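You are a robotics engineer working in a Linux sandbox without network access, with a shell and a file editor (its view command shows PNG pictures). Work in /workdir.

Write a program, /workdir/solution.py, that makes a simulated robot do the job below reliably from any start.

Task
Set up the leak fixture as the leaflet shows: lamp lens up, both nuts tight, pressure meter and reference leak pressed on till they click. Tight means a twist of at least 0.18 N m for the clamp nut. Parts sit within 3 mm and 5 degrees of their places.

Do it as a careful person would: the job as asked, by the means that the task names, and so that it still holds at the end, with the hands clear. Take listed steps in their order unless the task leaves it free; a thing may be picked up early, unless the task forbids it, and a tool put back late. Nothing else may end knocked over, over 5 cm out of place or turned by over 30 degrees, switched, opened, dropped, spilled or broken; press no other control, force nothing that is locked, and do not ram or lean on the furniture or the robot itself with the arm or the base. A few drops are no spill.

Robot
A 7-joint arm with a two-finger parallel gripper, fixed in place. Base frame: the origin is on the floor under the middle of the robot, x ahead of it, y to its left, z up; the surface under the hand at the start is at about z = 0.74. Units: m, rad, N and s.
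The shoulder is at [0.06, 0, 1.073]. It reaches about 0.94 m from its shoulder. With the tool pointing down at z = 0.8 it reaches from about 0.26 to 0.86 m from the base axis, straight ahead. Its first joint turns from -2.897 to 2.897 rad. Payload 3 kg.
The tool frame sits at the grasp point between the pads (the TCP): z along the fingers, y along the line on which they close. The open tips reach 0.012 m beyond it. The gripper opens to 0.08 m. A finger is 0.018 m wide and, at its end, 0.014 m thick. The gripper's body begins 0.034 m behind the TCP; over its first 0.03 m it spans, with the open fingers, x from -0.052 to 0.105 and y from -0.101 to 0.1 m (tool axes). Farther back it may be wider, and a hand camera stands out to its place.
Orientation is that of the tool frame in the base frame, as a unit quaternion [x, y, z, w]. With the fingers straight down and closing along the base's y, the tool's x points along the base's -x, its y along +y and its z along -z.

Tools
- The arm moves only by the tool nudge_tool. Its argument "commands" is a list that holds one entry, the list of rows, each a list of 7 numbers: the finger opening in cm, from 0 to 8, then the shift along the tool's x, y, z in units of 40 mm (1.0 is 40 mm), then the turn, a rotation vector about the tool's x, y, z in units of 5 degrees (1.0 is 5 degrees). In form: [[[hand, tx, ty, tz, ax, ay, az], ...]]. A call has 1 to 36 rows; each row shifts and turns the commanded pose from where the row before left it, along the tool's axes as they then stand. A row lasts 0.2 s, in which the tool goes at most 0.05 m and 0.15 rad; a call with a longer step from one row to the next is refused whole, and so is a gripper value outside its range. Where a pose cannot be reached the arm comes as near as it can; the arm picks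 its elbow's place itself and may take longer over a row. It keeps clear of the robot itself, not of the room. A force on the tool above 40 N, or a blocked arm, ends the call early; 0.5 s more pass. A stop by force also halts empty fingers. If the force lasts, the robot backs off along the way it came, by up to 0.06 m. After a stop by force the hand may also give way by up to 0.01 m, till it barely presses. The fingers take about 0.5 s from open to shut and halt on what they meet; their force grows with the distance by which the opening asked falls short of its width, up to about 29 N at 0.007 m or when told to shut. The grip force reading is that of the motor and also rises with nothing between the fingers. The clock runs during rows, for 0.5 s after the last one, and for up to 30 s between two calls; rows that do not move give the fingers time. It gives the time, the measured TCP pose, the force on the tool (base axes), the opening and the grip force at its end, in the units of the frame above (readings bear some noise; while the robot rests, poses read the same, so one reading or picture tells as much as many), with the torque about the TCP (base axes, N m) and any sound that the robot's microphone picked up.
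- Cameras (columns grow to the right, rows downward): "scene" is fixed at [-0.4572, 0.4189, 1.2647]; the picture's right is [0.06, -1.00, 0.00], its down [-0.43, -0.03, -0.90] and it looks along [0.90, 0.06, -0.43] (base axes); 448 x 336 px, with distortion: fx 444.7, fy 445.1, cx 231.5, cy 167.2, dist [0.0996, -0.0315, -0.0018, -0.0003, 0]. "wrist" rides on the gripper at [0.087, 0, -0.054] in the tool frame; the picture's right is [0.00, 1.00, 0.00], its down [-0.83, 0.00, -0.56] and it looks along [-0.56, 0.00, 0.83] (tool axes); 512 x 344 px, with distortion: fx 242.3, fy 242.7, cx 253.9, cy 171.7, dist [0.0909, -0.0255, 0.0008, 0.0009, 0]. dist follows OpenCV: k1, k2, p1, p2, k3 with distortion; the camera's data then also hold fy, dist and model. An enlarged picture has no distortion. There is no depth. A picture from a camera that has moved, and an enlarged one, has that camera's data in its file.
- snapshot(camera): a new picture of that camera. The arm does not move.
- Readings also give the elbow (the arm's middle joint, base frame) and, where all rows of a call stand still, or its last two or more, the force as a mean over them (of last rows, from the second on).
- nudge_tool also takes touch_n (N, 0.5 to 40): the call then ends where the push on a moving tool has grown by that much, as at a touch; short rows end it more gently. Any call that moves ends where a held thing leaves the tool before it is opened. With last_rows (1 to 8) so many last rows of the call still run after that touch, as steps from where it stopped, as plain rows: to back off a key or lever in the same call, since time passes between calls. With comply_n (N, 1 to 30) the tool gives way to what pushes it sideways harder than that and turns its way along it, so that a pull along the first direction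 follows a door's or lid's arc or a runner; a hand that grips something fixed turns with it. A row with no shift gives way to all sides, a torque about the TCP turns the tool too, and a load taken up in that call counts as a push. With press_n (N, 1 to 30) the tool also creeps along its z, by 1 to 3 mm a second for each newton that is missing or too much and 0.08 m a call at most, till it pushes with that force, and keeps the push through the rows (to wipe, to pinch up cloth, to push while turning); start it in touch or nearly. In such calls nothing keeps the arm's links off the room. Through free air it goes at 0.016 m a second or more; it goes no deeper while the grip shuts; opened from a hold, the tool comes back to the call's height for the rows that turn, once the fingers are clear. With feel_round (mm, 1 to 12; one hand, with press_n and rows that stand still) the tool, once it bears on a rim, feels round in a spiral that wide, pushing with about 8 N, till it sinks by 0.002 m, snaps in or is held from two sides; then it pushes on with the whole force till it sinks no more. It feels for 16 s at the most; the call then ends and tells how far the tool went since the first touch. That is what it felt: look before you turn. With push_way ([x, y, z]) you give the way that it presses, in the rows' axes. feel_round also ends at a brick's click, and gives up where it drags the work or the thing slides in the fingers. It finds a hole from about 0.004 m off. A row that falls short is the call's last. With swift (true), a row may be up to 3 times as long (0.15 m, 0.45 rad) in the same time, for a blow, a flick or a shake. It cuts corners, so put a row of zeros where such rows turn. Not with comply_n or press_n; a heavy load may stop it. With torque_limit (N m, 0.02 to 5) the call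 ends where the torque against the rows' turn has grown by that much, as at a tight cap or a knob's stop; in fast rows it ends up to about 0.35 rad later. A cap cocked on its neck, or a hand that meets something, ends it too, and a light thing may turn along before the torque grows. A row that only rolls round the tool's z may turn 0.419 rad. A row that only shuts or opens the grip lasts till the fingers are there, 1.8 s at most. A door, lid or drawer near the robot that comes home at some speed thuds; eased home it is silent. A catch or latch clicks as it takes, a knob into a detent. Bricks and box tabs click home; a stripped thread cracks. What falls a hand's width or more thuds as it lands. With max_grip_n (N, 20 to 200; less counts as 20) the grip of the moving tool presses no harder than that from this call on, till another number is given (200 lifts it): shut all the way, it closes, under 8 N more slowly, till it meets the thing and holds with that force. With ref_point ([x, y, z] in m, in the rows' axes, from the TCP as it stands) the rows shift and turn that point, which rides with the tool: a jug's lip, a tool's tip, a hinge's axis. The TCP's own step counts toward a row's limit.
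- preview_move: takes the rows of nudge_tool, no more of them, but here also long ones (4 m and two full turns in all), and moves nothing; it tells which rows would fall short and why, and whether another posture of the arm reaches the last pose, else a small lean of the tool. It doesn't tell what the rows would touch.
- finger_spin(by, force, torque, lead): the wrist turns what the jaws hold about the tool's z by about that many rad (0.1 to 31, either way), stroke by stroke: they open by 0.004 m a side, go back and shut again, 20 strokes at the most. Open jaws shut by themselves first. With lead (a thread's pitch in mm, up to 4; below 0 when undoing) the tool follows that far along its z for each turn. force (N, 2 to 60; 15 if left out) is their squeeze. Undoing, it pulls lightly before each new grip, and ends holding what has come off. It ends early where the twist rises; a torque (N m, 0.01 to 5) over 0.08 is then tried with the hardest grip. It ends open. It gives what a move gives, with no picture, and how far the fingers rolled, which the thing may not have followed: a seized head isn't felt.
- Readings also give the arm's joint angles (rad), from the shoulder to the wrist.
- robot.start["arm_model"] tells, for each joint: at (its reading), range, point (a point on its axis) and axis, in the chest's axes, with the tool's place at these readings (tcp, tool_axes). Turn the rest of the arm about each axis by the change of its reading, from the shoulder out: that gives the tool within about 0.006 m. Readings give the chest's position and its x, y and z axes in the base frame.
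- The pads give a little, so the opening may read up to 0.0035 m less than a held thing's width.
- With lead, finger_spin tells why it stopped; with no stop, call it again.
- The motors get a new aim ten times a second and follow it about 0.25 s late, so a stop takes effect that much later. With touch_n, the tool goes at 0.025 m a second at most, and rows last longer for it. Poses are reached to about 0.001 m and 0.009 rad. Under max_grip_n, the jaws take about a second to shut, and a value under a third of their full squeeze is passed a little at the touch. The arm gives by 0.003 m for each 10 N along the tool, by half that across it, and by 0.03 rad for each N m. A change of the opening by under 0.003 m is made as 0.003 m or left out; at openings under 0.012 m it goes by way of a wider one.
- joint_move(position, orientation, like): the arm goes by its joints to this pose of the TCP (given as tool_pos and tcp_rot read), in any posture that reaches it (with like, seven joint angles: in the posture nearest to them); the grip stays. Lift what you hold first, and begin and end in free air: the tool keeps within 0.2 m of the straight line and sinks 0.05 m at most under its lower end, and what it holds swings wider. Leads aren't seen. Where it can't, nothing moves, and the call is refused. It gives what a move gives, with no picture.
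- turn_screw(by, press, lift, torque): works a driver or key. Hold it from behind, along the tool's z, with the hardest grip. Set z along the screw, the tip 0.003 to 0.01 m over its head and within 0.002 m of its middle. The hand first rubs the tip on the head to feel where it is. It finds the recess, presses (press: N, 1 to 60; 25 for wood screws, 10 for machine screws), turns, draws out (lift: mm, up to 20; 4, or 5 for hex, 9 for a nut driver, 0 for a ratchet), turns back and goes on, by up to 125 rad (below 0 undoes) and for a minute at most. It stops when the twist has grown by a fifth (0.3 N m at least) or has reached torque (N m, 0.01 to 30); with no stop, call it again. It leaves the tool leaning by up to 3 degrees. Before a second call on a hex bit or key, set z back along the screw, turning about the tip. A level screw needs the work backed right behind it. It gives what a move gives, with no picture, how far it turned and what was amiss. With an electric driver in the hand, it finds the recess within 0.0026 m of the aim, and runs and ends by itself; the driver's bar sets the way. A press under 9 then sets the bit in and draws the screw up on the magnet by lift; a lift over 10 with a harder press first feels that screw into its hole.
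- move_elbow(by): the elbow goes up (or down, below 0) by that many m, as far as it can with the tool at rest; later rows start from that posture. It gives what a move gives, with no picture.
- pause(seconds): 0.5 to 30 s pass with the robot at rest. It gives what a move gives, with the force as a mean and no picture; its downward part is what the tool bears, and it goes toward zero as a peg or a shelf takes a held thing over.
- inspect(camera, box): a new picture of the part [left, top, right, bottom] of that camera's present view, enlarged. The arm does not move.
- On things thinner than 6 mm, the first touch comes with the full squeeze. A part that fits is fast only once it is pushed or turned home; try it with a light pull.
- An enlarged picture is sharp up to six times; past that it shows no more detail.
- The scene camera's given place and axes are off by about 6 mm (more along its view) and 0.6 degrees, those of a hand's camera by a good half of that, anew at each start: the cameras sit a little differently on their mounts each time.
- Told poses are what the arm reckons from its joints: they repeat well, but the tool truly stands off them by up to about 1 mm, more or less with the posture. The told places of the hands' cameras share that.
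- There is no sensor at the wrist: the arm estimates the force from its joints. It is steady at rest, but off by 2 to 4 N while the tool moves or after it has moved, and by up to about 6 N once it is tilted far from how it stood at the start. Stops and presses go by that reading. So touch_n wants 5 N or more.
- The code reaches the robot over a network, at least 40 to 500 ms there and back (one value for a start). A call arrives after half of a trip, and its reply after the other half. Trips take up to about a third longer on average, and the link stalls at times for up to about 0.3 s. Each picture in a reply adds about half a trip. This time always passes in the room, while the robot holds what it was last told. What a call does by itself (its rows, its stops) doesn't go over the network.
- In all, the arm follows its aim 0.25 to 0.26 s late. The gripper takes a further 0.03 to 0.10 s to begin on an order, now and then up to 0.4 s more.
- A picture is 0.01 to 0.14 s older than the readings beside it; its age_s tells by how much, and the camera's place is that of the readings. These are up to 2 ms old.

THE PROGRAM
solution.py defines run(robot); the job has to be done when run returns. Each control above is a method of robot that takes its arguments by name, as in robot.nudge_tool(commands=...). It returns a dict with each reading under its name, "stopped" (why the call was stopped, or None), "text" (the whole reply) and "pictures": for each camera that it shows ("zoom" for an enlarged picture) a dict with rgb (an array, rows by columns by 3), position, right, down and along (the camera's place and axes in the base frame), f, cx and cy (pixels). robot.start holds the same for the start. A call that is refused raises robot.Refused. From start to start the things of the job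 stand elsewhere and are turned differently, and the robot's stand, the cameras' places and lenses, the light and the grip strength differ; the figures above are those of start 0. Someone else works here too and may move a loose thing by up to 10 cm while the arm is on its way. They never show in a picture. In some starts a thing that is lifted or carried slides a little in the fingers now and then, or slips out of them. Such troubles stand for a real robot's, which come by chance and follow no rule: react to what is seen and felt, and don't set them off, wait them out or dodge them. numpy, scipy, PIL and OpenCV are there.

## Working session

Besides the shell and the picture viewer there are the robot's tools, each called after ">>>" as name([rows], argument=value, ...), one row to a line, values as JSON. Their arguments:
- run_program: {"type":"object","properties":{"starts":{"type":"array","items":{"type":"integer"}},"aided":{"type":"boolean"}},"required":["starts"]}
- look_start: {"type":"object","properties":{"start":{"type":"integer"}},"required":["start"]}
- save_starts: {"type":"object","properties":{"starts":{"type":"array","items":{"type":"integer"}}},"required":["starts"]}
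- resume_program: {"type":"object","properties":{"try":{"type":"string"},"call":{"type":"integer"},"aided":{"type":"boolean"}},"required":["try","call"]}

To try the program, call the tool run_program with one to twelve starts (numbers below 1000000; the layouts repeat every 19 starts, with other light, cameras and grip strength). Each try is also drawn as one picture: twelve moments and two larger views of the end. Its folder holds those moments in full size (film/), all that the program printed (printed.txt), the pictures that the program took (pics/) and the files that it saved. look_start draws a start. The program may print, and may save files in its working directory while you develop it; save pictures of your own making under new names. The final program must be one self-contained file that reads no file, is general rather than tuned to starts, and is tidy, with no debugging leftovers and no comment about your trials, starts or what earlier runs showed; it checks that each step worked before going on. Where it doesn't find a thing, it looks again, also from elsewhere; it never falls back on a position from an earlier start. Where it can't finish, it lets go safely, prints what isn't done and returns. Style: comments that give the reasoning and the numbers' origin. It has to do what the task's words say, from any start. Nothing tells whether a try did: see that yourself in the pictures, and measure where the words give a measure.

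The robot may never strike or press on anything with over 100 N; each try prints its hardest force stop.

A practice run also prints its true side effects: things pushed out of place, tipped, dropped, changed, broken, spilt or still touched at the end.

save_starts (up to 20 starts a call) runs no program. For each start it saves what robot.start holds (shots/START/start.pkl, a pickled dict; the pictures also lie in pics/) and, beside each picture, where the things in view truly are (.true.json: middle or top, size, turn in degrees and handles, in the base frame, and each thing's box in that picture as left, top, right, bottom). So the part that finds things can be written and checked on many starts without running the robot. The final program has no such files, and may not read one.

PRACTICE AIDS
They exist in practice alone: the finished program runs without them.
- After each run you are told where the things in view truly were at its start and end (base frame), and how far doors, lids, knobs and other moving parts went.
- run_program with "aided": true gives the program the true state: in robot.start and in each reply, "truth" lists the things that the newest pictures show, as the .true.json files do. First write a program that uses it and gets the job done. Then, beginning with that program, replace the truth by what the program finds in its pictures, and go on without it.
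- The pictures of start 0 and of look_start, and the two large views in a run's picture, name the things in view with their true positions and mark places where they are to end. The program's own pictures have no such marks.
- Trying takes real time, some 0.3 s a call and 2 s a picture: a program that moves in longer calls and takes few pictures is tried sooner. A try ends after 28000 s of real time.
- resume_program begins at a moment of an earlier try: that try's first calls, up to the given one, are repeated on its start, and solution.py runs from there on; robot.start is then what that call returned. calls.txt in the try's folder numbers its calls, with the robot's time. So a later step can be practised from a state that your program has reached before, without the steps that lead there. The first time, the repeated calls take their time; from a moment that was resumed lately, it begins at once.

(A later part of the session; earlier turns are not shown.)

```bash
cd /workdir && ls && wc -l src/*.py && cat build.sh
```

```text
__pycache__
build.sh
lib.py
m1.py
m2.py
m3.py
m4.py
m5.py
off.py
pics
runs
shots
show.py
solution.py
src
src_old1
start0
t1.py
t2.py
t3.py
t4.py
tmp
   71 src/a_geom.py
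  161 src/b_shapes.py
  144 src/b_solids.py
  183 src/c_fit.py
  112 src/d_find.py
  225 src/e_arm.py
  256 src/f_bench.py
  190 src/g_plan.py
  292 src/h_job.py
   69 src/y_debug.py
   26 src/z_cal.py
   33 src/z_cal2.py
   10 src/z_dev.py
   30 src/z_survey.py
 1802 total
#!/bin/bash
# build.sh [dev file]  : with a dev file, keeps the debug lines
cd /workdir
if [ -n "$1" ]; then cat src/[a-h]*.py src/y_debug.py src/$1 > solution.py
else cat src/[a-h]*.py | grep -v '#D$' > solution.py; fi
python3 -m py_compile solution.py
```

```bash
cd /workdir && cat src/a_geom.py src/b_shapes.py src/b_solids.py
```

```text
import copy
import itertools
from dataclasses import dataclass

import cv2
import numpy as np
from scipy.ndimage import gaussian_filter1d
from scipy.spatial.transform import Rotation

# ---------------------------------------------------------------------------
# Geometry. Lengths are millimetres and angles degrees throughout; the robot's
# metres are converted where they come in and go out. Poses are 4 x 4 matrices.
# ---------------------------------------------------------------------------

UP = np.array([0.0, 0.0, 1.0])


def shift(x=0.0, y=0.0, z=0.0):
    pose = np.eye(4)
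    pose[:3, 3] = x, y, z
    return pose


def turn(x=0.0, y=0.0, z=0.0):
    """The pose of a rotation vector."""
    pose = np.eye(4)
    pose[:3, :3] = Rotation.from_rotvec([x, y, z], degrees=True).as_matrix()
    return pose


def step(six):
    """The pose of three shifts and a rotation vector."""
    return shift(*six[:3]) @ turn(*six[3:])


def six_of(pose):
    return np.r_[pose[:3, 3], Rotation.from_matrix(pose[:3, :3]).as_rotvec(degrees=True)]


def inv(pose):
    return np.linalg.inv(pose)


def apply(pose, points):
    return np.asarray(points, float) @ pose[:3, :3].T + pose[:3, 3]


def unit(vectors):
    return vectors / np.maximum(np.linalg.norm(vectors, axis=-1, keepdims=True), 1e-9)


def bearing(vector):
    return np.degrees(np.arctan2(vector[1], vector[0]))


def heading(angle):
    return np.array([np.cos(np.radians(angle)), np.sin(np.radians(angle)), 0.0])


def wrap(angle, period=360.0):
    return (angle + period / 2) % period - period / 2


def tilt_of(pose):
    """How far the z axis of a pose leans from upright."""
    return np.degrees(np.arccos(np.clip(pose[2, 2], -1, 1)))


def gap(a, b):
    """The level distance between two poses."""
    return np.linalg.norm(a[:2, 3] - b[:2, 3])


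# ---------------------------------------------------------------------------
# Outlines. Each thing is described by the edges that a camera at `eye` (in the
# thing's own frame, z up from its foot) sees of it. An edge is a table with one
# row per point: place, tangent, outward direction, and the mix of red, green
# and blue that falls off outward across it. All sizes are measured on enlarged
# pictures from the calibrated hand camera, to about 0.2 mm.
# ---------------------------------------------------------------------------

LIGHT = np.array([0.33, 0.33, 0.33])
DARK = -LIGHT
RED = np.array([0.5, -0.5, 0.0])
BLUE = np.array([-0.5, 0.0, 0.5])
ORANGE = np.array([0.6, -0.3, -0.3])
YELLOW = np.array([0.4, 0.2, -0.6])
EITHER = np.zeros(3)  # any change of colour: the ground behind the edge varies

POST_X, STUD_TOP, BAR_SEAT = 70.0, 112.3, 80.6
PLATE_TOP, DOWEL_TOP = 20.0, 37.6
PORT_X, PORT_Y, PORT_TOP, NIPPLE_TOP = 80.0, -52.0, 28.0, 42.0
NEST_DECK, NEST_TOP, NEST_FLOOR = 25.4, 37.0, 14.0
RING_HEIGHT, REST_HEIGHT = 4.6, 13.4


def edge(points, tangents, outward, colour):
    return np.hstack(np.broadcast_arrays(points, tangents, outward, colour))


def rim(radius, z, colour, eye, half=None, at=(0.0, 0.0), count=40):
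    """A level circle, or its half that is 'near' to the eye or 'far' from it."""
    angles = np.linspace(0, 2 * np.pi, count, endpoint=False)
    outward = np.stack([np.cos(angles), np.sin(angles), 0 * angles], 1)
    points = radius * outward + [*at, z]
    rows = edge(points, np.cross(UP, outward), outward, colour)
    if half is None:
        return rows
    facing = np.sum(outward * unit((eye - points) * [1, 1, 0]), 1)
    return rows[facing > 0.15 if half == 'near' else facing < -0.15]


def line(a, b, outward, colour, count):
    a, b = np.array(a, float), np.array(b, float)
    return edge(a + np.linspace(0.07, 0.93, count)[:, None] * (b - a), unit(b - a), outward, colour)


def flanks(radius, low, high, colour, eye, at=(0.0, 0.0), count=8):
    """The two straight sides of a cylinder's silhouette."""
    toward = eye[:2] - at
    spread = np.degrees(np.arccos(min(radius / np.linalg.norm(toward), 1.0)))
    sides = [heading(bearing(toward) + way * spread) for way in (1, -1)]
    return np.vstack([line(radius * s + [*at, low], radius * s + [*at, high], s, colour, count) for s in sides])


def drum(radius, low, high, colour, eye, at=(0.0, 0.0), count=40):
    """The two round ends of a cylinder's silhouette."""
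    return np.vstack([rim(radius, low, colour, eye, 'near' if eye[2] > low else 'far', at, count),
                      rim(radius, high, colour, eye, 'far' if eye[2] > high else 'near', at, count)])


def block(x0, x1, y0, y1, low, high, colour, eye, spacing=6.0):
    """The level edges of a block's silhouette, and the top edges of the sides that face the eye."""
    corners = np.array([[x0, y0, 0], [x1, y0, 0], [x1, y1, 0], [x0, y1, 0]], float)
    rows = []
    for a, b in zip(corners, np.roll(corners, -1, 0)):
        outward = np.cross(unit(b - a), UP)
        count = max(5, int(np.linalg.norm(b - a) / spacing))
        facing = unit(eye - (a + b) / 2) @ outward
        z = UP * (low if facing > 0 else high)
        rows.append(line(a + z, b + z, outward, colour, count))
        if facing > 0.3:
            rows.append(line(a + UP * high, b + UP * high, outward, EITHER, count // 2))
    return np.vstack(rows)


def finger_outline(opening):
    """In the tool frame: the crisp edges of the pale fingers and their dark pads, from the pads' faces."""
    edges = (((8.22, 9.42, 12.0), (8.37, 9.37, -4.2), (0, -1, 0), LIGHT),
             ((8.2, 14.32, 10.5), (8.46, 14.32, -4.8), (0, 1, 0), LIGHT),
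             ((8.9, 7.99, -5.21), (-9.35, 7.97, -5.21), (0, -1, 0), LIGHT),
             ((8.57, 15.18, -4.61), (9.9, 25.04, -21.51), (0, 1, 0), LIGHT),
             ((-9.44, 7.75, -4.93), (-10.32, 13.04, -13.95), (0, -1, 0), LIGHT),
             ((6.5, 10.1, 12.03), (6.26, 13.59, 12.21), (0, 0, 1), LIGHT),
             ((-8.01, 2.0, -5.3), (-8.23, 8.0, -5.35), (-1, 0, 0), DARK))
    rows = np.vstack([line(a, b, outward, colour, 14) for a, b, outward, colour in edges])
    rows[:, 1] += opening / 2
    return np.vstack([rows, rows * ([1, -1, 1] * 3 + [1, 1, 1])])


def fixture_outline(eye):
    """Origin under the centre hole, x from the blue port to the red one, y toward the leaflet."""
    rows = [rim(2.85, PLATE_TOP, DARK, eye, count=12)]
    for side, colour in ((1, RED), (-1, BLUE)):
        rows += [drum(4.7, 20.6, 23.6, DARK, eye, at, 20) for at in ((side * 38, -66), (side * 100, 34))]
        rows.append(drum(10.63, 20.8, 27.35, colour, eye, (side * PORT_X, PORT_Y), 28))
    for a, b, outward in (((110, -77.7), (110, 44.1), (1, 0, 0)), ((-110, -77.7), (-110, 44.1), (-1, 0, 0)),
                          ((-110, -77.7), (110, -77.7), (0, -1, 0)), ((-110, 44.1), (110, 44.1), (0, 1, 0))):
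        if (eye - [*a, 0]) @ outward < 0:  # only the far edges stand clean against the mat
            rows.append(line([*a, PLATE_TOP], [*b, PLATE_TOP], outward, LIGHT, 14))
    return np.vstack(rows)


def leaflet_outline(eye):
    """The foot of the leaflet and the lowest part of its sides; z runs up the sheet."""
    return np.vstack([line((-210, 0, 0), (210, 0, 0), (0, 0, -1), LIGHT, 24)]
                     + [line((x, 0, 0), (x, 0, 80), (x / 210, 0, 0), LIGHT, 10) for x in (-210, 210)])


def nest_outline(eye):
    return np.vstack([block(-44, 44, -29, 29, 0.5, NEST_DECK, EITHER, eye), rim(21.9, 35.5, DARK, eye)]
                     + [rim(3.6, NEST_DECK, DARK, eye, at=(x, 0), count=16) for x in (-35, 35)])


def ring_outline(eye):
    return np.vstack([drum(29.4, 0.3, RING_HEIGHT, ORANGE, eye, count=48),
                      rim(25.4, RING_HEIGHT, -ORANGE, eye, 'near', count=48),
                      rim(25.4, 0.3, -ORANGE, eye, 'far', count=48)])


def lamp_outline(eye):
    return np.vstack([drum(20.8, 0.4, 33.6, EITHER, eye, count=28), rim(16.4, 32.8, LIGHT, eye, 'far'),
                      rim(16.4, 34.1, LIGHT, eye, 'near'), rim(5.0, 33.6, YELLOW, eye, count=20)])


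def bell_outline(eye):
    return np.vstack([drum(29.05, 3.4, 24.6, EITHER, eye, count=56), flanks(29.05, 4, 24, EITHER, eye, count=4),
                      rim(11.9, 29.1, EITHER, eye, 'far')])


def bar_outline(eye):
    return np.vstack([block(-85.9, 85.9, -12, 12, 0.4, 13.9, BLUE, eye)]
                     + [rim(5.75, 13.9, DARK, eye, at=(x, 0), count=24) for x in (-POST_X, POST_X)])


def nut_outline(eye):
    """18 teeth between radii 14.8 and 16.1 on a boss 6.4 high, and the bore."""
    corners = [(16.14, 14.84)[k % 2] * heading(10 * k) for k in range(37)]
    rows = [rim(4.23, 19.72, DARK, eye, count=32)]
    for a, b in zip(corners, corners[1:]):
        middle = (a + b) / 2
        facing = unit(middle) @ unit((eye - middle) * [1, 1, 0])
        if abs(facing) > 0.35:
            z = 6.4 if facing > 0 else 19.35
            rows.append(edge((middle + UP * z)[None], unit(b - a), np.cross(unit(b - a), UP), YELLOW))
    return np.vstack(rows)


def meter_outline(eye):
    """The white dial and its black hub, and the blue foot where the head doesn't hide it."""
    foot = np.vstack([rim(11.0, 0.3, BLUE, eye, 'near'), flanks(11.0, 1, 21, BLUE, eye, count=10)])
    toward = eye - foot[:, :3]
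    at_head = foot[:, :3] + toward * ((22 - foot[:, 2:3]) / toward[:, 2:3])
    return np.vstack([rim(17.2, 39.0, LIGHT, eye, count=48), rim(1.8, 39.4, DARK, eye, count=12),
                      foot[np.linalg.norm(at_head[:, :2], axis=1) > 20]])


def leak_outline(eye):
    """z runs from the socket's mouth to the brass tip."""
    return np.vstack([flanks(11.0, 1, 18, RED, eye, count=10), flanks(10.5, 20, 39, RED, eye, count=10),
                      rim(10.7, 0.3, RED, eye, 'near' if eye[2] > 0 else 'far'),
                      rim(10.1, 39.7, RED, eye, 'far' if eye[2] > 40 else 'near')])


# ---------------------------------------------------------------------------
# Solids, for keeping clear of things, and the table of parts.
# ---------------------------------------------------------------------------

class Solid:
    """A box or an upright cylinder, with points every 5 mm along its edges."""

    def __init__(self, low, high, is_round=False, pose=np.eye(4)):
        low, high = np.array(low, float), np.array(high, float)
        self.pose, self.half = pose @ shift(*(low + high) / 2), np.abs(high - low) / 2
        self.rounding = self.half[0] if is_round else 0.0
        if is_round:
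            plan = np.array([heading(angle) for angle in range(0, 360, 30)]) * self.half
        else:
            plan = np.array([[1, 1, 0], [-1, 1, 0], [-1, -1, 0], [1, -1, 0]]) * self.half
        foot, top = plan - UP * self.half, plan + UP * self.half
        ends = [*zip(foot, top), *zip(foot, np.roll(foot, 1, 0)), *zip(top, np.roll(top, 1, 0))]
        self.cloud = np.vstack([np.linspace(a, b, int(np.linalg.norm(b - a) / 5) + 2)[:-1] for a, b in ends])

    def at(self, pose):
        other = copy.copy(self)
        other.pose = pose @ self.pose
        return other

    def points(self):
        return apply(self.pose, self.cloud)

    def grown(self, margin):
        return apply(self.pose, self.cloud * (1 + margin / self.half))

    def distances(self, points):
        """Below zero inside."""
        beyond = np.abs((points - self.pose[:3, 3]) @ self.pose[:3, :3]) - self.half
        side = np.hypot((beyond[..., 0] + self.rounding).clip(0), (beyond[..., 1] + self.rounding).clip(0))
        side += np.minimum(beyond[..., :2].max(-1) + self.rounding, 0) - self.rounding
        return np.hypot(side.clip(0), beyond[..., 2].clip(0)) + np.minimum(np.maximum(side, beyond[..., 2]), 0)

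    def distance(self, points):
        return self.distances(points).min()


def cylinder(radius, low, high, x=0.0, y=0.0, pose=np.eye(4)):
    return Solid((x - radius, y - radius, low), (x + radius, y + radius, high), True, pose)


def placed(solids, pose):
    return [solid.at(pose) for solid in solids]


def surround(solids, margin):
    return np.vstack([solid.grown(margin) for solid in solids])


def clearance(moving, standing, enough):
    """The least distance between two sets of solids, told up to `enough`."""
    least = enough
    for a, b in itertools.product(moving, standing):
        if np.linalg.norm(a.pose[:3, 3] - b.pose[:3, 3]) < np.linalg.norm(a.half) + np.linalg.norm(b.half) + least:
            least = min(least, a.distance(b.points()), b.distance(a.points()))
    return least


def hidden(points, eye, solids):
    """For each point, whether one of the solids stands within 120 mm of it on the way to the eye."""
    reach = np.minimum(np.geomspace(2.5, 120, 30), np.linalg.norm(eye - points, axis=1)[:, None])
    rays = points[:, None] + reach[..., None] * unit(eye - points)[:, None]
    near = [solid for solid in solids if solid.distance(points) < 120]
    return np.any([solid.distances(rays).min(1) < 0 for solid in near] + [np.zeros(len(points), bool)], 0)


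def unhidden(outline, pose, solids):
    """The outline of a thing at about this pose, less what the solids hide of it."""
    solids = placed([solid for solid in solids if solid.distance(pose[None, :3, 3]) < 150], inv(pose))

    def seen(eye):
        rows = outline(eye)
        return rows[~hidden(rows[:, :3], eye, solids)]
    return seen


def finger_boxes(narrow, wide):
    """The room that the fingers take between two openings, as pairs of corners in the tool frame."""
    boxes = []
    for side in (1, -1):
        boxes.append([[-9, side * narrow / 2, -7], [9, side * (wide / 2 + 14.5), 12]])
        boxes.append([[-11, side * (narrow / 2 + 8), -36], [11, side * (wide / 2 + 26), -5]])
    return np.sort(np.array(boxes, float), axis=1)


# In the tool frame, measured on the scene camera's pictures: the gripper's body, the black box on
# it, the camera and its stalk, and the last link.
HAND = [Solid((-22, -101, -60), (22, 101, -34)), Solid((-33, -103, -105), (33, 103, -60)),
        Solid((-52, -18, -82), (-28, 18, -41)),
        Solid((-15, -14, -28), (15, 14, 1), pose=shift(86.7, 0, -53.3) @ turn(y=-34.2)),
        Solid((-31, -10, -9), (31, 10, 9), pose=shift(55, 0, -80) @ turn(y=-20)),
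        cylinder(62, -260, -105)]
# The two links of the wrist, about the point 207 mm behind the TCP; x points back toward the shoulder.
WRIST = [cylinder(60, -135, 135, pose=shift(x=88) @ turn(x=90))]

FIXTURE = [Solid((-110, -78, 0), (110, 44, PLATE_TOP)), Solid((-7, 44, 3), (7, 62, 17))]
for _side in (1, -1):
    FIXTURE += [cylinder(9, PLATE_TOP, BAR_SEAT, _side * POST_X), cylinder(5, BAR_SEAT, STUD_TOP, _side * POST_X),
                cylinder(3, PLATE_TOP, DOWEL_TOP, _side * 35),
                cylinder(11, PLATE_TOP, PORT_TOP, _side * PORT_X, PORT_Y),
                cylinder(4.5, PORT_TOP, NIPPLE_TOP, _side * PORT_X, PORT_Y)]
LEAFLET, LEAFLET_LEAN = [Solid((-212, 0, 0), (212, 10, 295))], 25.0
REST = [Solid((-35, -15, 0), (35, 15, REST_HEIGHT))]


@dataclass(eq=False)
class Kind:
    name: str
    outline: object
    solids: list
    colours: tuple   # what shows of it from above ...
    area: float      # ... over about so many mm^2
    level: float     # ... at about this height over the mat
    period: float    # it looks the same after this turn about the upright; 0 if it is round
    rests: tuple     # the poses in which it may be found, from the point on the mat under its middle
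    span: float      # its least width seen from above
    width: float     # between the pads
    waist: float     # the pads' middle along its z


UPRIGHT = np.eye(4)
# A waist leaves the fingertips 2 mm over whatever is beside the part when it is home; only the lamp is
# held deeper, and slides the last of the way. The nest is held by its collar, the soft ring by its wall.
NEST = Kind('nest', nest_outline, [Solid((-44, -29, 0), (44, 29, NEST_DECK)), cylinder(24.9, NEST_DECK, NEST_TOP)],
            ('cream',), 5100, 15, 180, (UPRIGHT,), 50, 49.8, 32.5)
RING = Kind('seal ring', ring_outline, [cylinder(29.4, 0, RING_HEIGHT)],
            ('orange',), 700, 16, 0, (shift(z=REST_HEIGHT), UPRIGHT), 59, 4.0, 1.5)
LAMP = Kind('lamp', lamp_outline, [cylinder(20.9, 0, 34)],
            ('grey', 'black', 'cream'), 1400, 19, 0, (UPRIGHT,), 42, 41.8, 25.0)
BELL = Kind('bell', bell_outline, [cylinder(29, 0, 24.6), cylinder(12, 24.6, 30)],
            ('grey',), 2600, 14, 0, (UPRIGHT,), 58, 58.0, 13.0)
BAR = Kind('bar', bar_outline, [Solid((-86, -12, 0), (86, 12, 14))], ('blue',), 4000, 7, 180, (UPRIGHT,), 24, 24.0, 7.0)
NUT = Kind('nut', nut_outline, [cylinder(15.9, 0, 20)], ('yellow',), 750, 13, 20, (UPRIGHT,), 32, 31.5, 11.0)
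METER = Kind('pressure meter', meter_outline, [cylinder(11, 0, 22), cylinder(19, 22, 39)],
             ('grey',), 1100, 34, 0, (UPRIGHT,), 38, 38.0, 28.0)
LEAK = Kind('reference leak', leak_outline, [cylinder(11, 0, 44)],
            ('red',), 850, 11, 360, (shift(-20, 0, 10.8) @ turn(y=90),), 21, 21.5, 21.0)
KINDS = (NEST, RING, LAMP, BELL, BAR, NUT, METER, LEAK)
```

```bash
cd /workdir && cat src/c_fit.py src/d_find.py
```

```text
# ---------------------------------------------------------------------------
# Pictures, and fitting outlines to them.
# ---------------------------------------------------------------------------

def box_corners(box):
    return np.array(list(itertools.product(*np.transpose(box))), float)


def camera_pose(data):
    pose = shift(*(1000 * np.array(data['position'])))
    pose[:3, :3] = Rotation.from_matrix(np.stack([data['right'], data['down'], data['along']], 1)).as_matrix()
    return pose


def edge_strength(slope, colour):
    return np.where(colour.any(-1), -np.sum(slope * colour, -1), np.linalg.norm(slope, axis=-1) / np.sqrt(3))


class Picture:
    """An enlarged picture: those have no distortion, so a pinhole describes them."""

    def __init__(self, data, tool=None, opening=None):
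        self.rgb = data['rgb'].astype(np.float32)
        self.f, self.centre = data['f'], np.array([data['cx'], data['cy']])
        self.told = self.camera = camera_pose(data)
        self.tool, self.opening = tool, opening
        self.clear = np.ones(self.rgb.shape[:2], np.uint8)

    def correct(self, mount, margin):
        """Allow for how the camera truly sits on its mount, and blank out the fingers."""
        self.camera = self.told @ mount
        self.clear[:] = 1
        for low, high in finger_boxes(self.opening, self.opening):
            self.blank(apply(self.tool, box_corners([low - margin, high + margin])))

    def blank(self, corners):
        """Leave out what a convex solid covers."""
        cv2.fillConvexPoly(self.clear, cv2.convexHull(self.project(corners).clip(-2e4, 2e4).round().astype(np.int32)), 0)

    def without(self, solids):
        """A copy that leaves out what these convex solids cover."""
        other = copy.copy(self)
        other.clear = self.clear.copy()
        for corners in solids:
            other.blank(corners)
        return other

    def pixels(self, local):
        return local[..., :2] / np.maximum(local[..., 2:], 1.0) * self.f + self.centre

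    def project(self, points):
        return self.pixels(apply(inv(self.camera), points))

    def on_level(self, pixels, z):
        """Where the rays through these pixels meet a level plane."""
        flat = (np.asarray(pixels, float) - self.centre) / self.f
        rays = np.concatenate([flat, np.ones(flat.shape[:-1] + (1,))], -1) @ self.camera[:3, :3].T
        return self.camera[:3, 3] + rays * (z - self.camera[2, 3]) / np.minimum(rays[..., 2:], -1e-3)

    def shows(self, pixels, border=3):
        rows, columns = self.clear.shape
        u, v = np.moveaxis(np.round(np.clip(pixels, -1, 1e4)).astype(int), -1, 0)
        inside = (u >= border) & (u < columns - border) & (v >= border) & (v < rows - border)
        return inside & (self.clear[v.clip(0, rows - 1), u.clip(0, columns - 1)] > 0)

    def trace(self, rows, view):
        """An outline's pixels, the way it runs there and its outward normals; `view` is its pose in the camera."""
        points, tangents, outward, _ = np.split(rows, 4, axis=1)
        pixels = self.pixels(apply(view, points))
        along = unit(self.pixels(apply(view, points + 0.1 * tangents)) - pixels)
        normals = along[:, ::-1] * [1, -1]
        normals *= np.sign(np.sum(normals * (self.pixels(apply(view, points + 0.1 * outward)) - pixels), 1))[:, None]
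        return pixels, along, normals

    def edges(self, outline, view, reach):
        """Look across each point of an outline, up to `reach` mm, for the picture's edge.

        Gives the points in view, their pixels, normals and offsets to the edge, whether
        there is one, and pixels per mm.
        """
        rows = outline(inv(view)[:3, 3])
        rows = rows[self.shows(self.pixels(apply(view, rows[:, :3])))]
        if not len(rows):
            return None
        points, colour = rows[:, :3], rows[:, 9:]
        pixels, along, normals = self.trace(rows, view)
        scale = self.f / np.median(apply(view, points)[:, 2])
        span = max(reach * scale, 1.5)
        offsets = np.arange(-np.ceil(span) - 3, np.ceil(span) + 3.1, 0.5)
        strips = (pixels[:, None, None] + offsets[:, None, None] * normals[:, None, None]
                  + np.array([-1.0, 0.0, 1.0])[:, None] * along[:, None, None]).astype(np.float32)
        strip = cv2.remap(self.rgb, strips.reshape(len(rows), -1, 2), None, cv2.INTER_CUBIC,
                          borderMode=cv2.BORDER_REPLICATE).reshape(len(rows), -1, 3, 3).mean(2)
        slope = 2 * gaussian_filter1d(strip, 1.5, axis=1, order=1)  # grey levels per pixel
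        strength = edge_strength(slope, colour[:, None])
        inner = strength[:, 1:-1]
        peaks = (inner >= strength[:, :-2]) & (inner > strength[:, 2:]) & (np.abs(offsets[1:-1]) <= span)
        peaks &= (inner > 3.0) & self.shows(strips[:, 1:-1, 1], 1)  # grain alone makes slopes of 1 to 2
        merit = np.where(peaks, np.sqrt(np.abs(inner)) * np.exp(-0.5 * (offsets[1:-1] / span) ** 2), 0)
        best, each = np.argmax(merit, 1) + 1, np.arange(len(rows))
        before, at, after = (strength[each, best + k] for k in (-1, 0, 1))
        offset = offsets[best] + 0.25 * (before - after) / np.minimum(before - 2 * at + after, -1e-6)
        return points, pixels, normals, offset, peaks.any(1), scale


def solve(outline, pictures, views, slack, reaches):
    """Find the unknowns that lay an outline on the pictures' edges.

    `views(x)` gives the thing's pose in each camera; `slack` is how far each unknown may
    be from zero. Returns them with the share of the outline that lies on edges.
    """
    slack = np.array(slack, float)
    free = np.flatnonzero(slack)
    x = np.zeros(len(slack))

    def match(reach):
        found = [(k, p.edges(outline, view, reach)) for k, (p, view) in enumerate(zip(pictures, views(x)))]
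        return [(k, *edges) for k, edges in found if edges is not None]

    def misses(matches, x):
        poses = views(x)
        return np.concatenate([(np.sum((pictures[k].pixels(apply(poses[k], points)) - pixels) * normals, 1)
                                - offset)[hit] / scale for k, points, pixels, normals, offset, hit, scale in matches])

    for reach in reaches:
        matches = match(reach)
        if sum(m[5].sum() for m in matches) < 10:
            return x, 0.0
        spread = max(reach / 4, 0.4 / max(m[6] for m in matches))
        miss = misses(matches, x)
        slopes = np.stack([(misses(matches, x + 0.01 * np.eye(len(x))[k]) - miss) / 0.01 for k in free], 1)
        change = np.zeros(len(free))
        for _ in range(5):  # Cauchy weights, so that hidden stretches and foreign edges don't pull
            weight = 1 / (spread ** 2 + (miss + slopes @ change) ** 2) / 4
            change = -np.linalg.solve(slopes.T @ (slopes * weight[:, None]) + np.diag(slack[free] ** -2),
                                      slopes.T @ (miss * weight) + x[free] / slack[free] ** 2)
        x[free] += change
    matches = match(0.6)
    close = [hit & (np.abs(offset) < max(1.0, 0.35 * scale)) for *_, offset, hit, scale in matches]
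    return x, sum(c.sum() for c in close) / max(sum(len(c) for c in close), 30)


def fit(outline, pictures, pose, slack, reach=3.0, about=None):
    """Refine a pose by shifts and turns in the frame `about` (level axes at its origin if left out)."""
    about = shift(*pose[:3, 3]) if about is None else about
    own = inv(about) @ pose
    cameras = [inv(p.camera) @ about for p in pictures]
    reaches = [reach, reach, reach / 2, min(reach / 2, 1.0), 0.6, 0.6]
    x, score = solve(outline, pictures, lambda x: [c @ step(x) @ own for c in cameras], slack, reaches)
    return about @ step(x) @ own, score


def search(outline, pictures, poses, shifts, blur=1.2):
    """Of these poses, each moved by each of these shifts, the one that lays the outline best on edges."""
    sums, counts, sizes = np.zeros((3, len(poses), len(shifts)))
    for picture in pictures:
        camera = inv(picture.camera)
        sigma = max(0.7, blur * picture.f / max((camera @ poses[0])[2, 3], 30.0))
        # Scaled so that a sharp step of 40 grey levels makes a slope of 1.
        slopes = np.stack(np.gradient(cv2.GaussianBlur(picture.rgb, (0, 0), sigma), axis=(1, 0)), 2) * sigma / 16
        for k, pose in enumerate(poses):
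            view = camera @ pose
            rows = outline(inv(view)[:3, 3])
            normals = picture.trace(rows, view)[2].astype(np.float32)
            pixels = picture.pixels(apply(view, rows[:, :3]) + (shifts @ camera[:3, :3].T)[:, None])
            seen = picture.shows(pixels, 1)
            u, v = np.moveaxis(np.where(seen[..., None], pixels.round(), 0).astype(int), -1, 0)
            strength = edge_strength(np.einsum('snkc,nk->snc', slopes[v, u], normals), rows[:, 9:])
            sums[k] += np.sum(np.tanh(strength.clip(0)) * seen, 1)
            counts[k] += seen.sum(1)
            sizes[k] += len(rows)
    scores = sums / np.maximum(counts, 0.6 * sizes)  # hiding most of the outline must not pay
    k, j = np.unravel_index(scores.argmax(), scores.shape)
    return shift(*shifts[j]) @ poses[k]


def grid(reach, spacing, first=(1, 0, 0), second=(0, 1, 0)):
    """Shifts on a grid in the plane of two directions, up to `reach` from zero."""
    steps = np.arange(-(reach // spacing), reach // spacing + 1) * spacing
    pairs = np.array([pair for pair in itertools.product(steps, steps) if np.hypot(*pair) <= reach])
    return pairs @ np.array([first, second], float)


# ---------------------------------------------------------------------------
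# Finding things by colour.
# ---------------------------------------------------------------------------

def colours(picture):
    """Masks of the colours that tell the things apart; hue is in degrees, the rest from 0 to 1."""
    hue, purity, value = np.moveaxis(cv2.cvtColor(cv2.GaussianBlur(picture.rgb, (0, 0), 0.7) / 255,
                                                  cv2.COLOR_RGB2HSV), -1, 0)
    hue = wrap(hue - 150) + 150  # from -30 to 330, so that red doesn't straddle the ends
    masks = {
        'mat': (hue > 130) & (hue < 180) & (purity > 0.33),
        'red': (hue < 8) & (purity > 0.5) & (value > 0.2),
        'orange': (hue >= 8) & (hue < 33) & (purity > 0.42) & (value > 0.2),
        'yellow': (hue >= 33) & (hue < 68) & (purity > 0.5) & (value > 0.3),
        'brass': (hue >= 25) & (hue < 95) & (purity > 0.4) & (value > 0.12),
        'cream': (hue > 35) & (hue < 85) & (purity > 0.1) & (purity < 0.48) & (value > 0.3),
        'blue': (hue > 200) & (hue < 240) & (purity > 0.42) & (value > 0.15),
        'grey': (purity < 0.3) & (value > 0.25),
        'black': (purity < 0.4) & (value <= 0.25),
    }
    return {name: mask & (picture.clear > 0) for name, mask in masks.items()}


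def blobs(picture, mask, z, area, narrowest=0.0):
    """The middles of a mask's patches that cover about `area` mm^2 of the level z.

    The mask is first drawn as seen from above, 2 mm to a pixel, and rid of all that is
    narrower than `narrowest`: the tape marks, and the fringes of other things.
    """
    rows, columns = mask.shape
    corners = picture.on_level(list(itertools.product((0, columns), (0, rows))), z)[:, :2]
    corners = corners.clip(picture.camera[:2, 3] - 600, picture.camera[:2, 3] + 600)
    origin, size = corners.min(0), (np.ptp(corners, axis=0) / 2 + 2).astype(int)
    warp = cv2.getPerspectiveTransform(
        np.float32(list(itertools.product((0, columns), (0, rows // 2)))),
        np.float32((picture.on_level(list(itertools.product((0, columns), (0, rows // 2))), z)[:, :2] - origin) / 2))
    plan = (cv2.warpPerspective(mask.astype(np.float32), warp, size.tolist()) > 0.4).astype(np.uint8)
    plan = cv2.morphologyEx(plan, cv2.MORPH_CLOSE, np.ones((3, 3)))
    disc = cv2.getStructuringElement(cv2.MORPH_ELLIPSE, (int(narrowest / 4) * 2 + 1,) * 2)
    _, _, stats, middles = cv2.connectedComponentsWithStats(cv2.morphologyEx(plan, cv2.MORPH_OPEN, disc))
    sizes = 4 * stats[:, cv2.CC_STAT_AREA] / area
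    return [np.r_[origin + 2 * middle, z] for middle, size in zip(middles[1:], sizes[1:]) if 0.35 < size < 3.2]


def share(picture, mask, points):
    """The share of these points that show the mask's colour."""
    pixels = picture.project(points)
    u, v = np.round(pixels[picture.shows(pixels, 1)]).astype(int).T
    return mask[v, u].sum() / len(points)


def spot_fixture(picture, table):
    """A red and a blue disc, 160 mm apart on a grey plate."""
    masks = colours(picture)
    face = np.array([[x, y, PLATE_TOP] for x in range(-100, 101, 20) for y in range(-70, 41, 15)], float)
    best, best_score = None, 0.5
    for red in blobs(picture, masks['red'], table + 25, 300):
        for blue in blobs(picture, masks['blue'], table + 25, 300):
            if abs(np.linalg.norm(red - blue) - 2 * PORT_X) < 14:
                pose = shift(*((red + blue) / 2 - 25 * UP)) @ turn(z=bearing(red - blue)) @ shift(y=-PORT_Y)
                if share(picture, masks['grey'], apply(pose, face)) > 0.7:
                    pose, score = fit(fixture_outline, [picture], pose, [9, 9, 6, 0, 0, 3], 5.0)
                    if score > best_score:
                        best, best_score = pose, score
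    return best


def spot_leaflet(pictures, fixture):
    """It stands behind the fixture, facing the same way."""
    poses = [fixture @ shift(y=220) @ turn(z=yaw) @ turn(x=-LEAFLET_LEAN) for yaw in np.arange(-15, 16, 2.0)]
    pose = search(leaflet_outline, pictures, poses, grid(30, 1, 5 * fixture[:3, 0], 3 * fixture[:3, 1])[::2], 4.0)
    return fit(leaflet_outline, pictures, pose, [8, 8, 0, 0, 0, 3], 8.0)


def mask_of(kind, masks):
    return np.any([masks[name] for name in kind.colours], 0)


def candidates(kind, picture, masks, table):
    """The places on the mat where a patch has about a part's colour and size."""
    mask = mask_of(kind, masks)
    narrowest = 0 if kind is RING else 0.58 * kind.span
    return [point - kind.level * UP for point in blobs(picture, mask, table + kind.level, kind.area, narrowest)]


def is_coloured(kind, picture, pose):
    """Whether the picture has a part's colour where it would be: the seal ring's outline is much like the bell's."""
    covered = (picture.clear > 0) & (picture.without([surround(placed(kind.solids, pose), -1)]).clear == 0)
    return mask_of(kind, colours(picture))[covered].sum() > {RING: 0.12, METER: 0.3}.get(kind, 0.6) * covered.sum()


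def tip_ahead(picture, foot):
    """The leak's ends have one outline. Brass shows at its tip, unless that points away from the camera."""
    poses = [foot @ turn(z=yaw) @ LEAK.rests[0] for yaw in (0, 180)]
    tip = np.vstack([cylinder(radius, 41, 44).points() for radius in (2, 4, 5.5)])
    brass = [share(picture, colours(picture)['brass'], apply(pose, tip)) for pose in poses]
    away = [np.linalg.norm(apply(pose, tip[0]) - picture.camera[:3, 3]) for pose in poses]
    log('brass', np.round(brass, 2))  #D
    return poses[np.argmax(brass if max(brass) > 0.08 else away)]


def locate(kind, rest, picture, point, reach, yaws=None):
    """A part that rests this way within `reach` of a point on the mat: its pose, and how well the picture bears that out."""
    if yaws is None:
        yaws = np.arange(0, np.clip(kind.period, 1, 180), {BAR: 2.0, NEST: 4.0, NUT: 4.0}.get(kind, 10.0))
    pose = search(kind.outline, [picture], [shift(*point) @ turn(z=yaw) @ rest for yaw in yaws], grid(reach, 2.0))
    if kind is LEAK:
        pose = tip_ahead(picture, pose @ inv(rest))
    pose, score = fit(kind.outline, [picture], pose, [3, 3, 1.5, 0, 0, 4 if kind.period else 0], 2.0)
    return pose, score * is_coloured(kind, picture, pose)
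```

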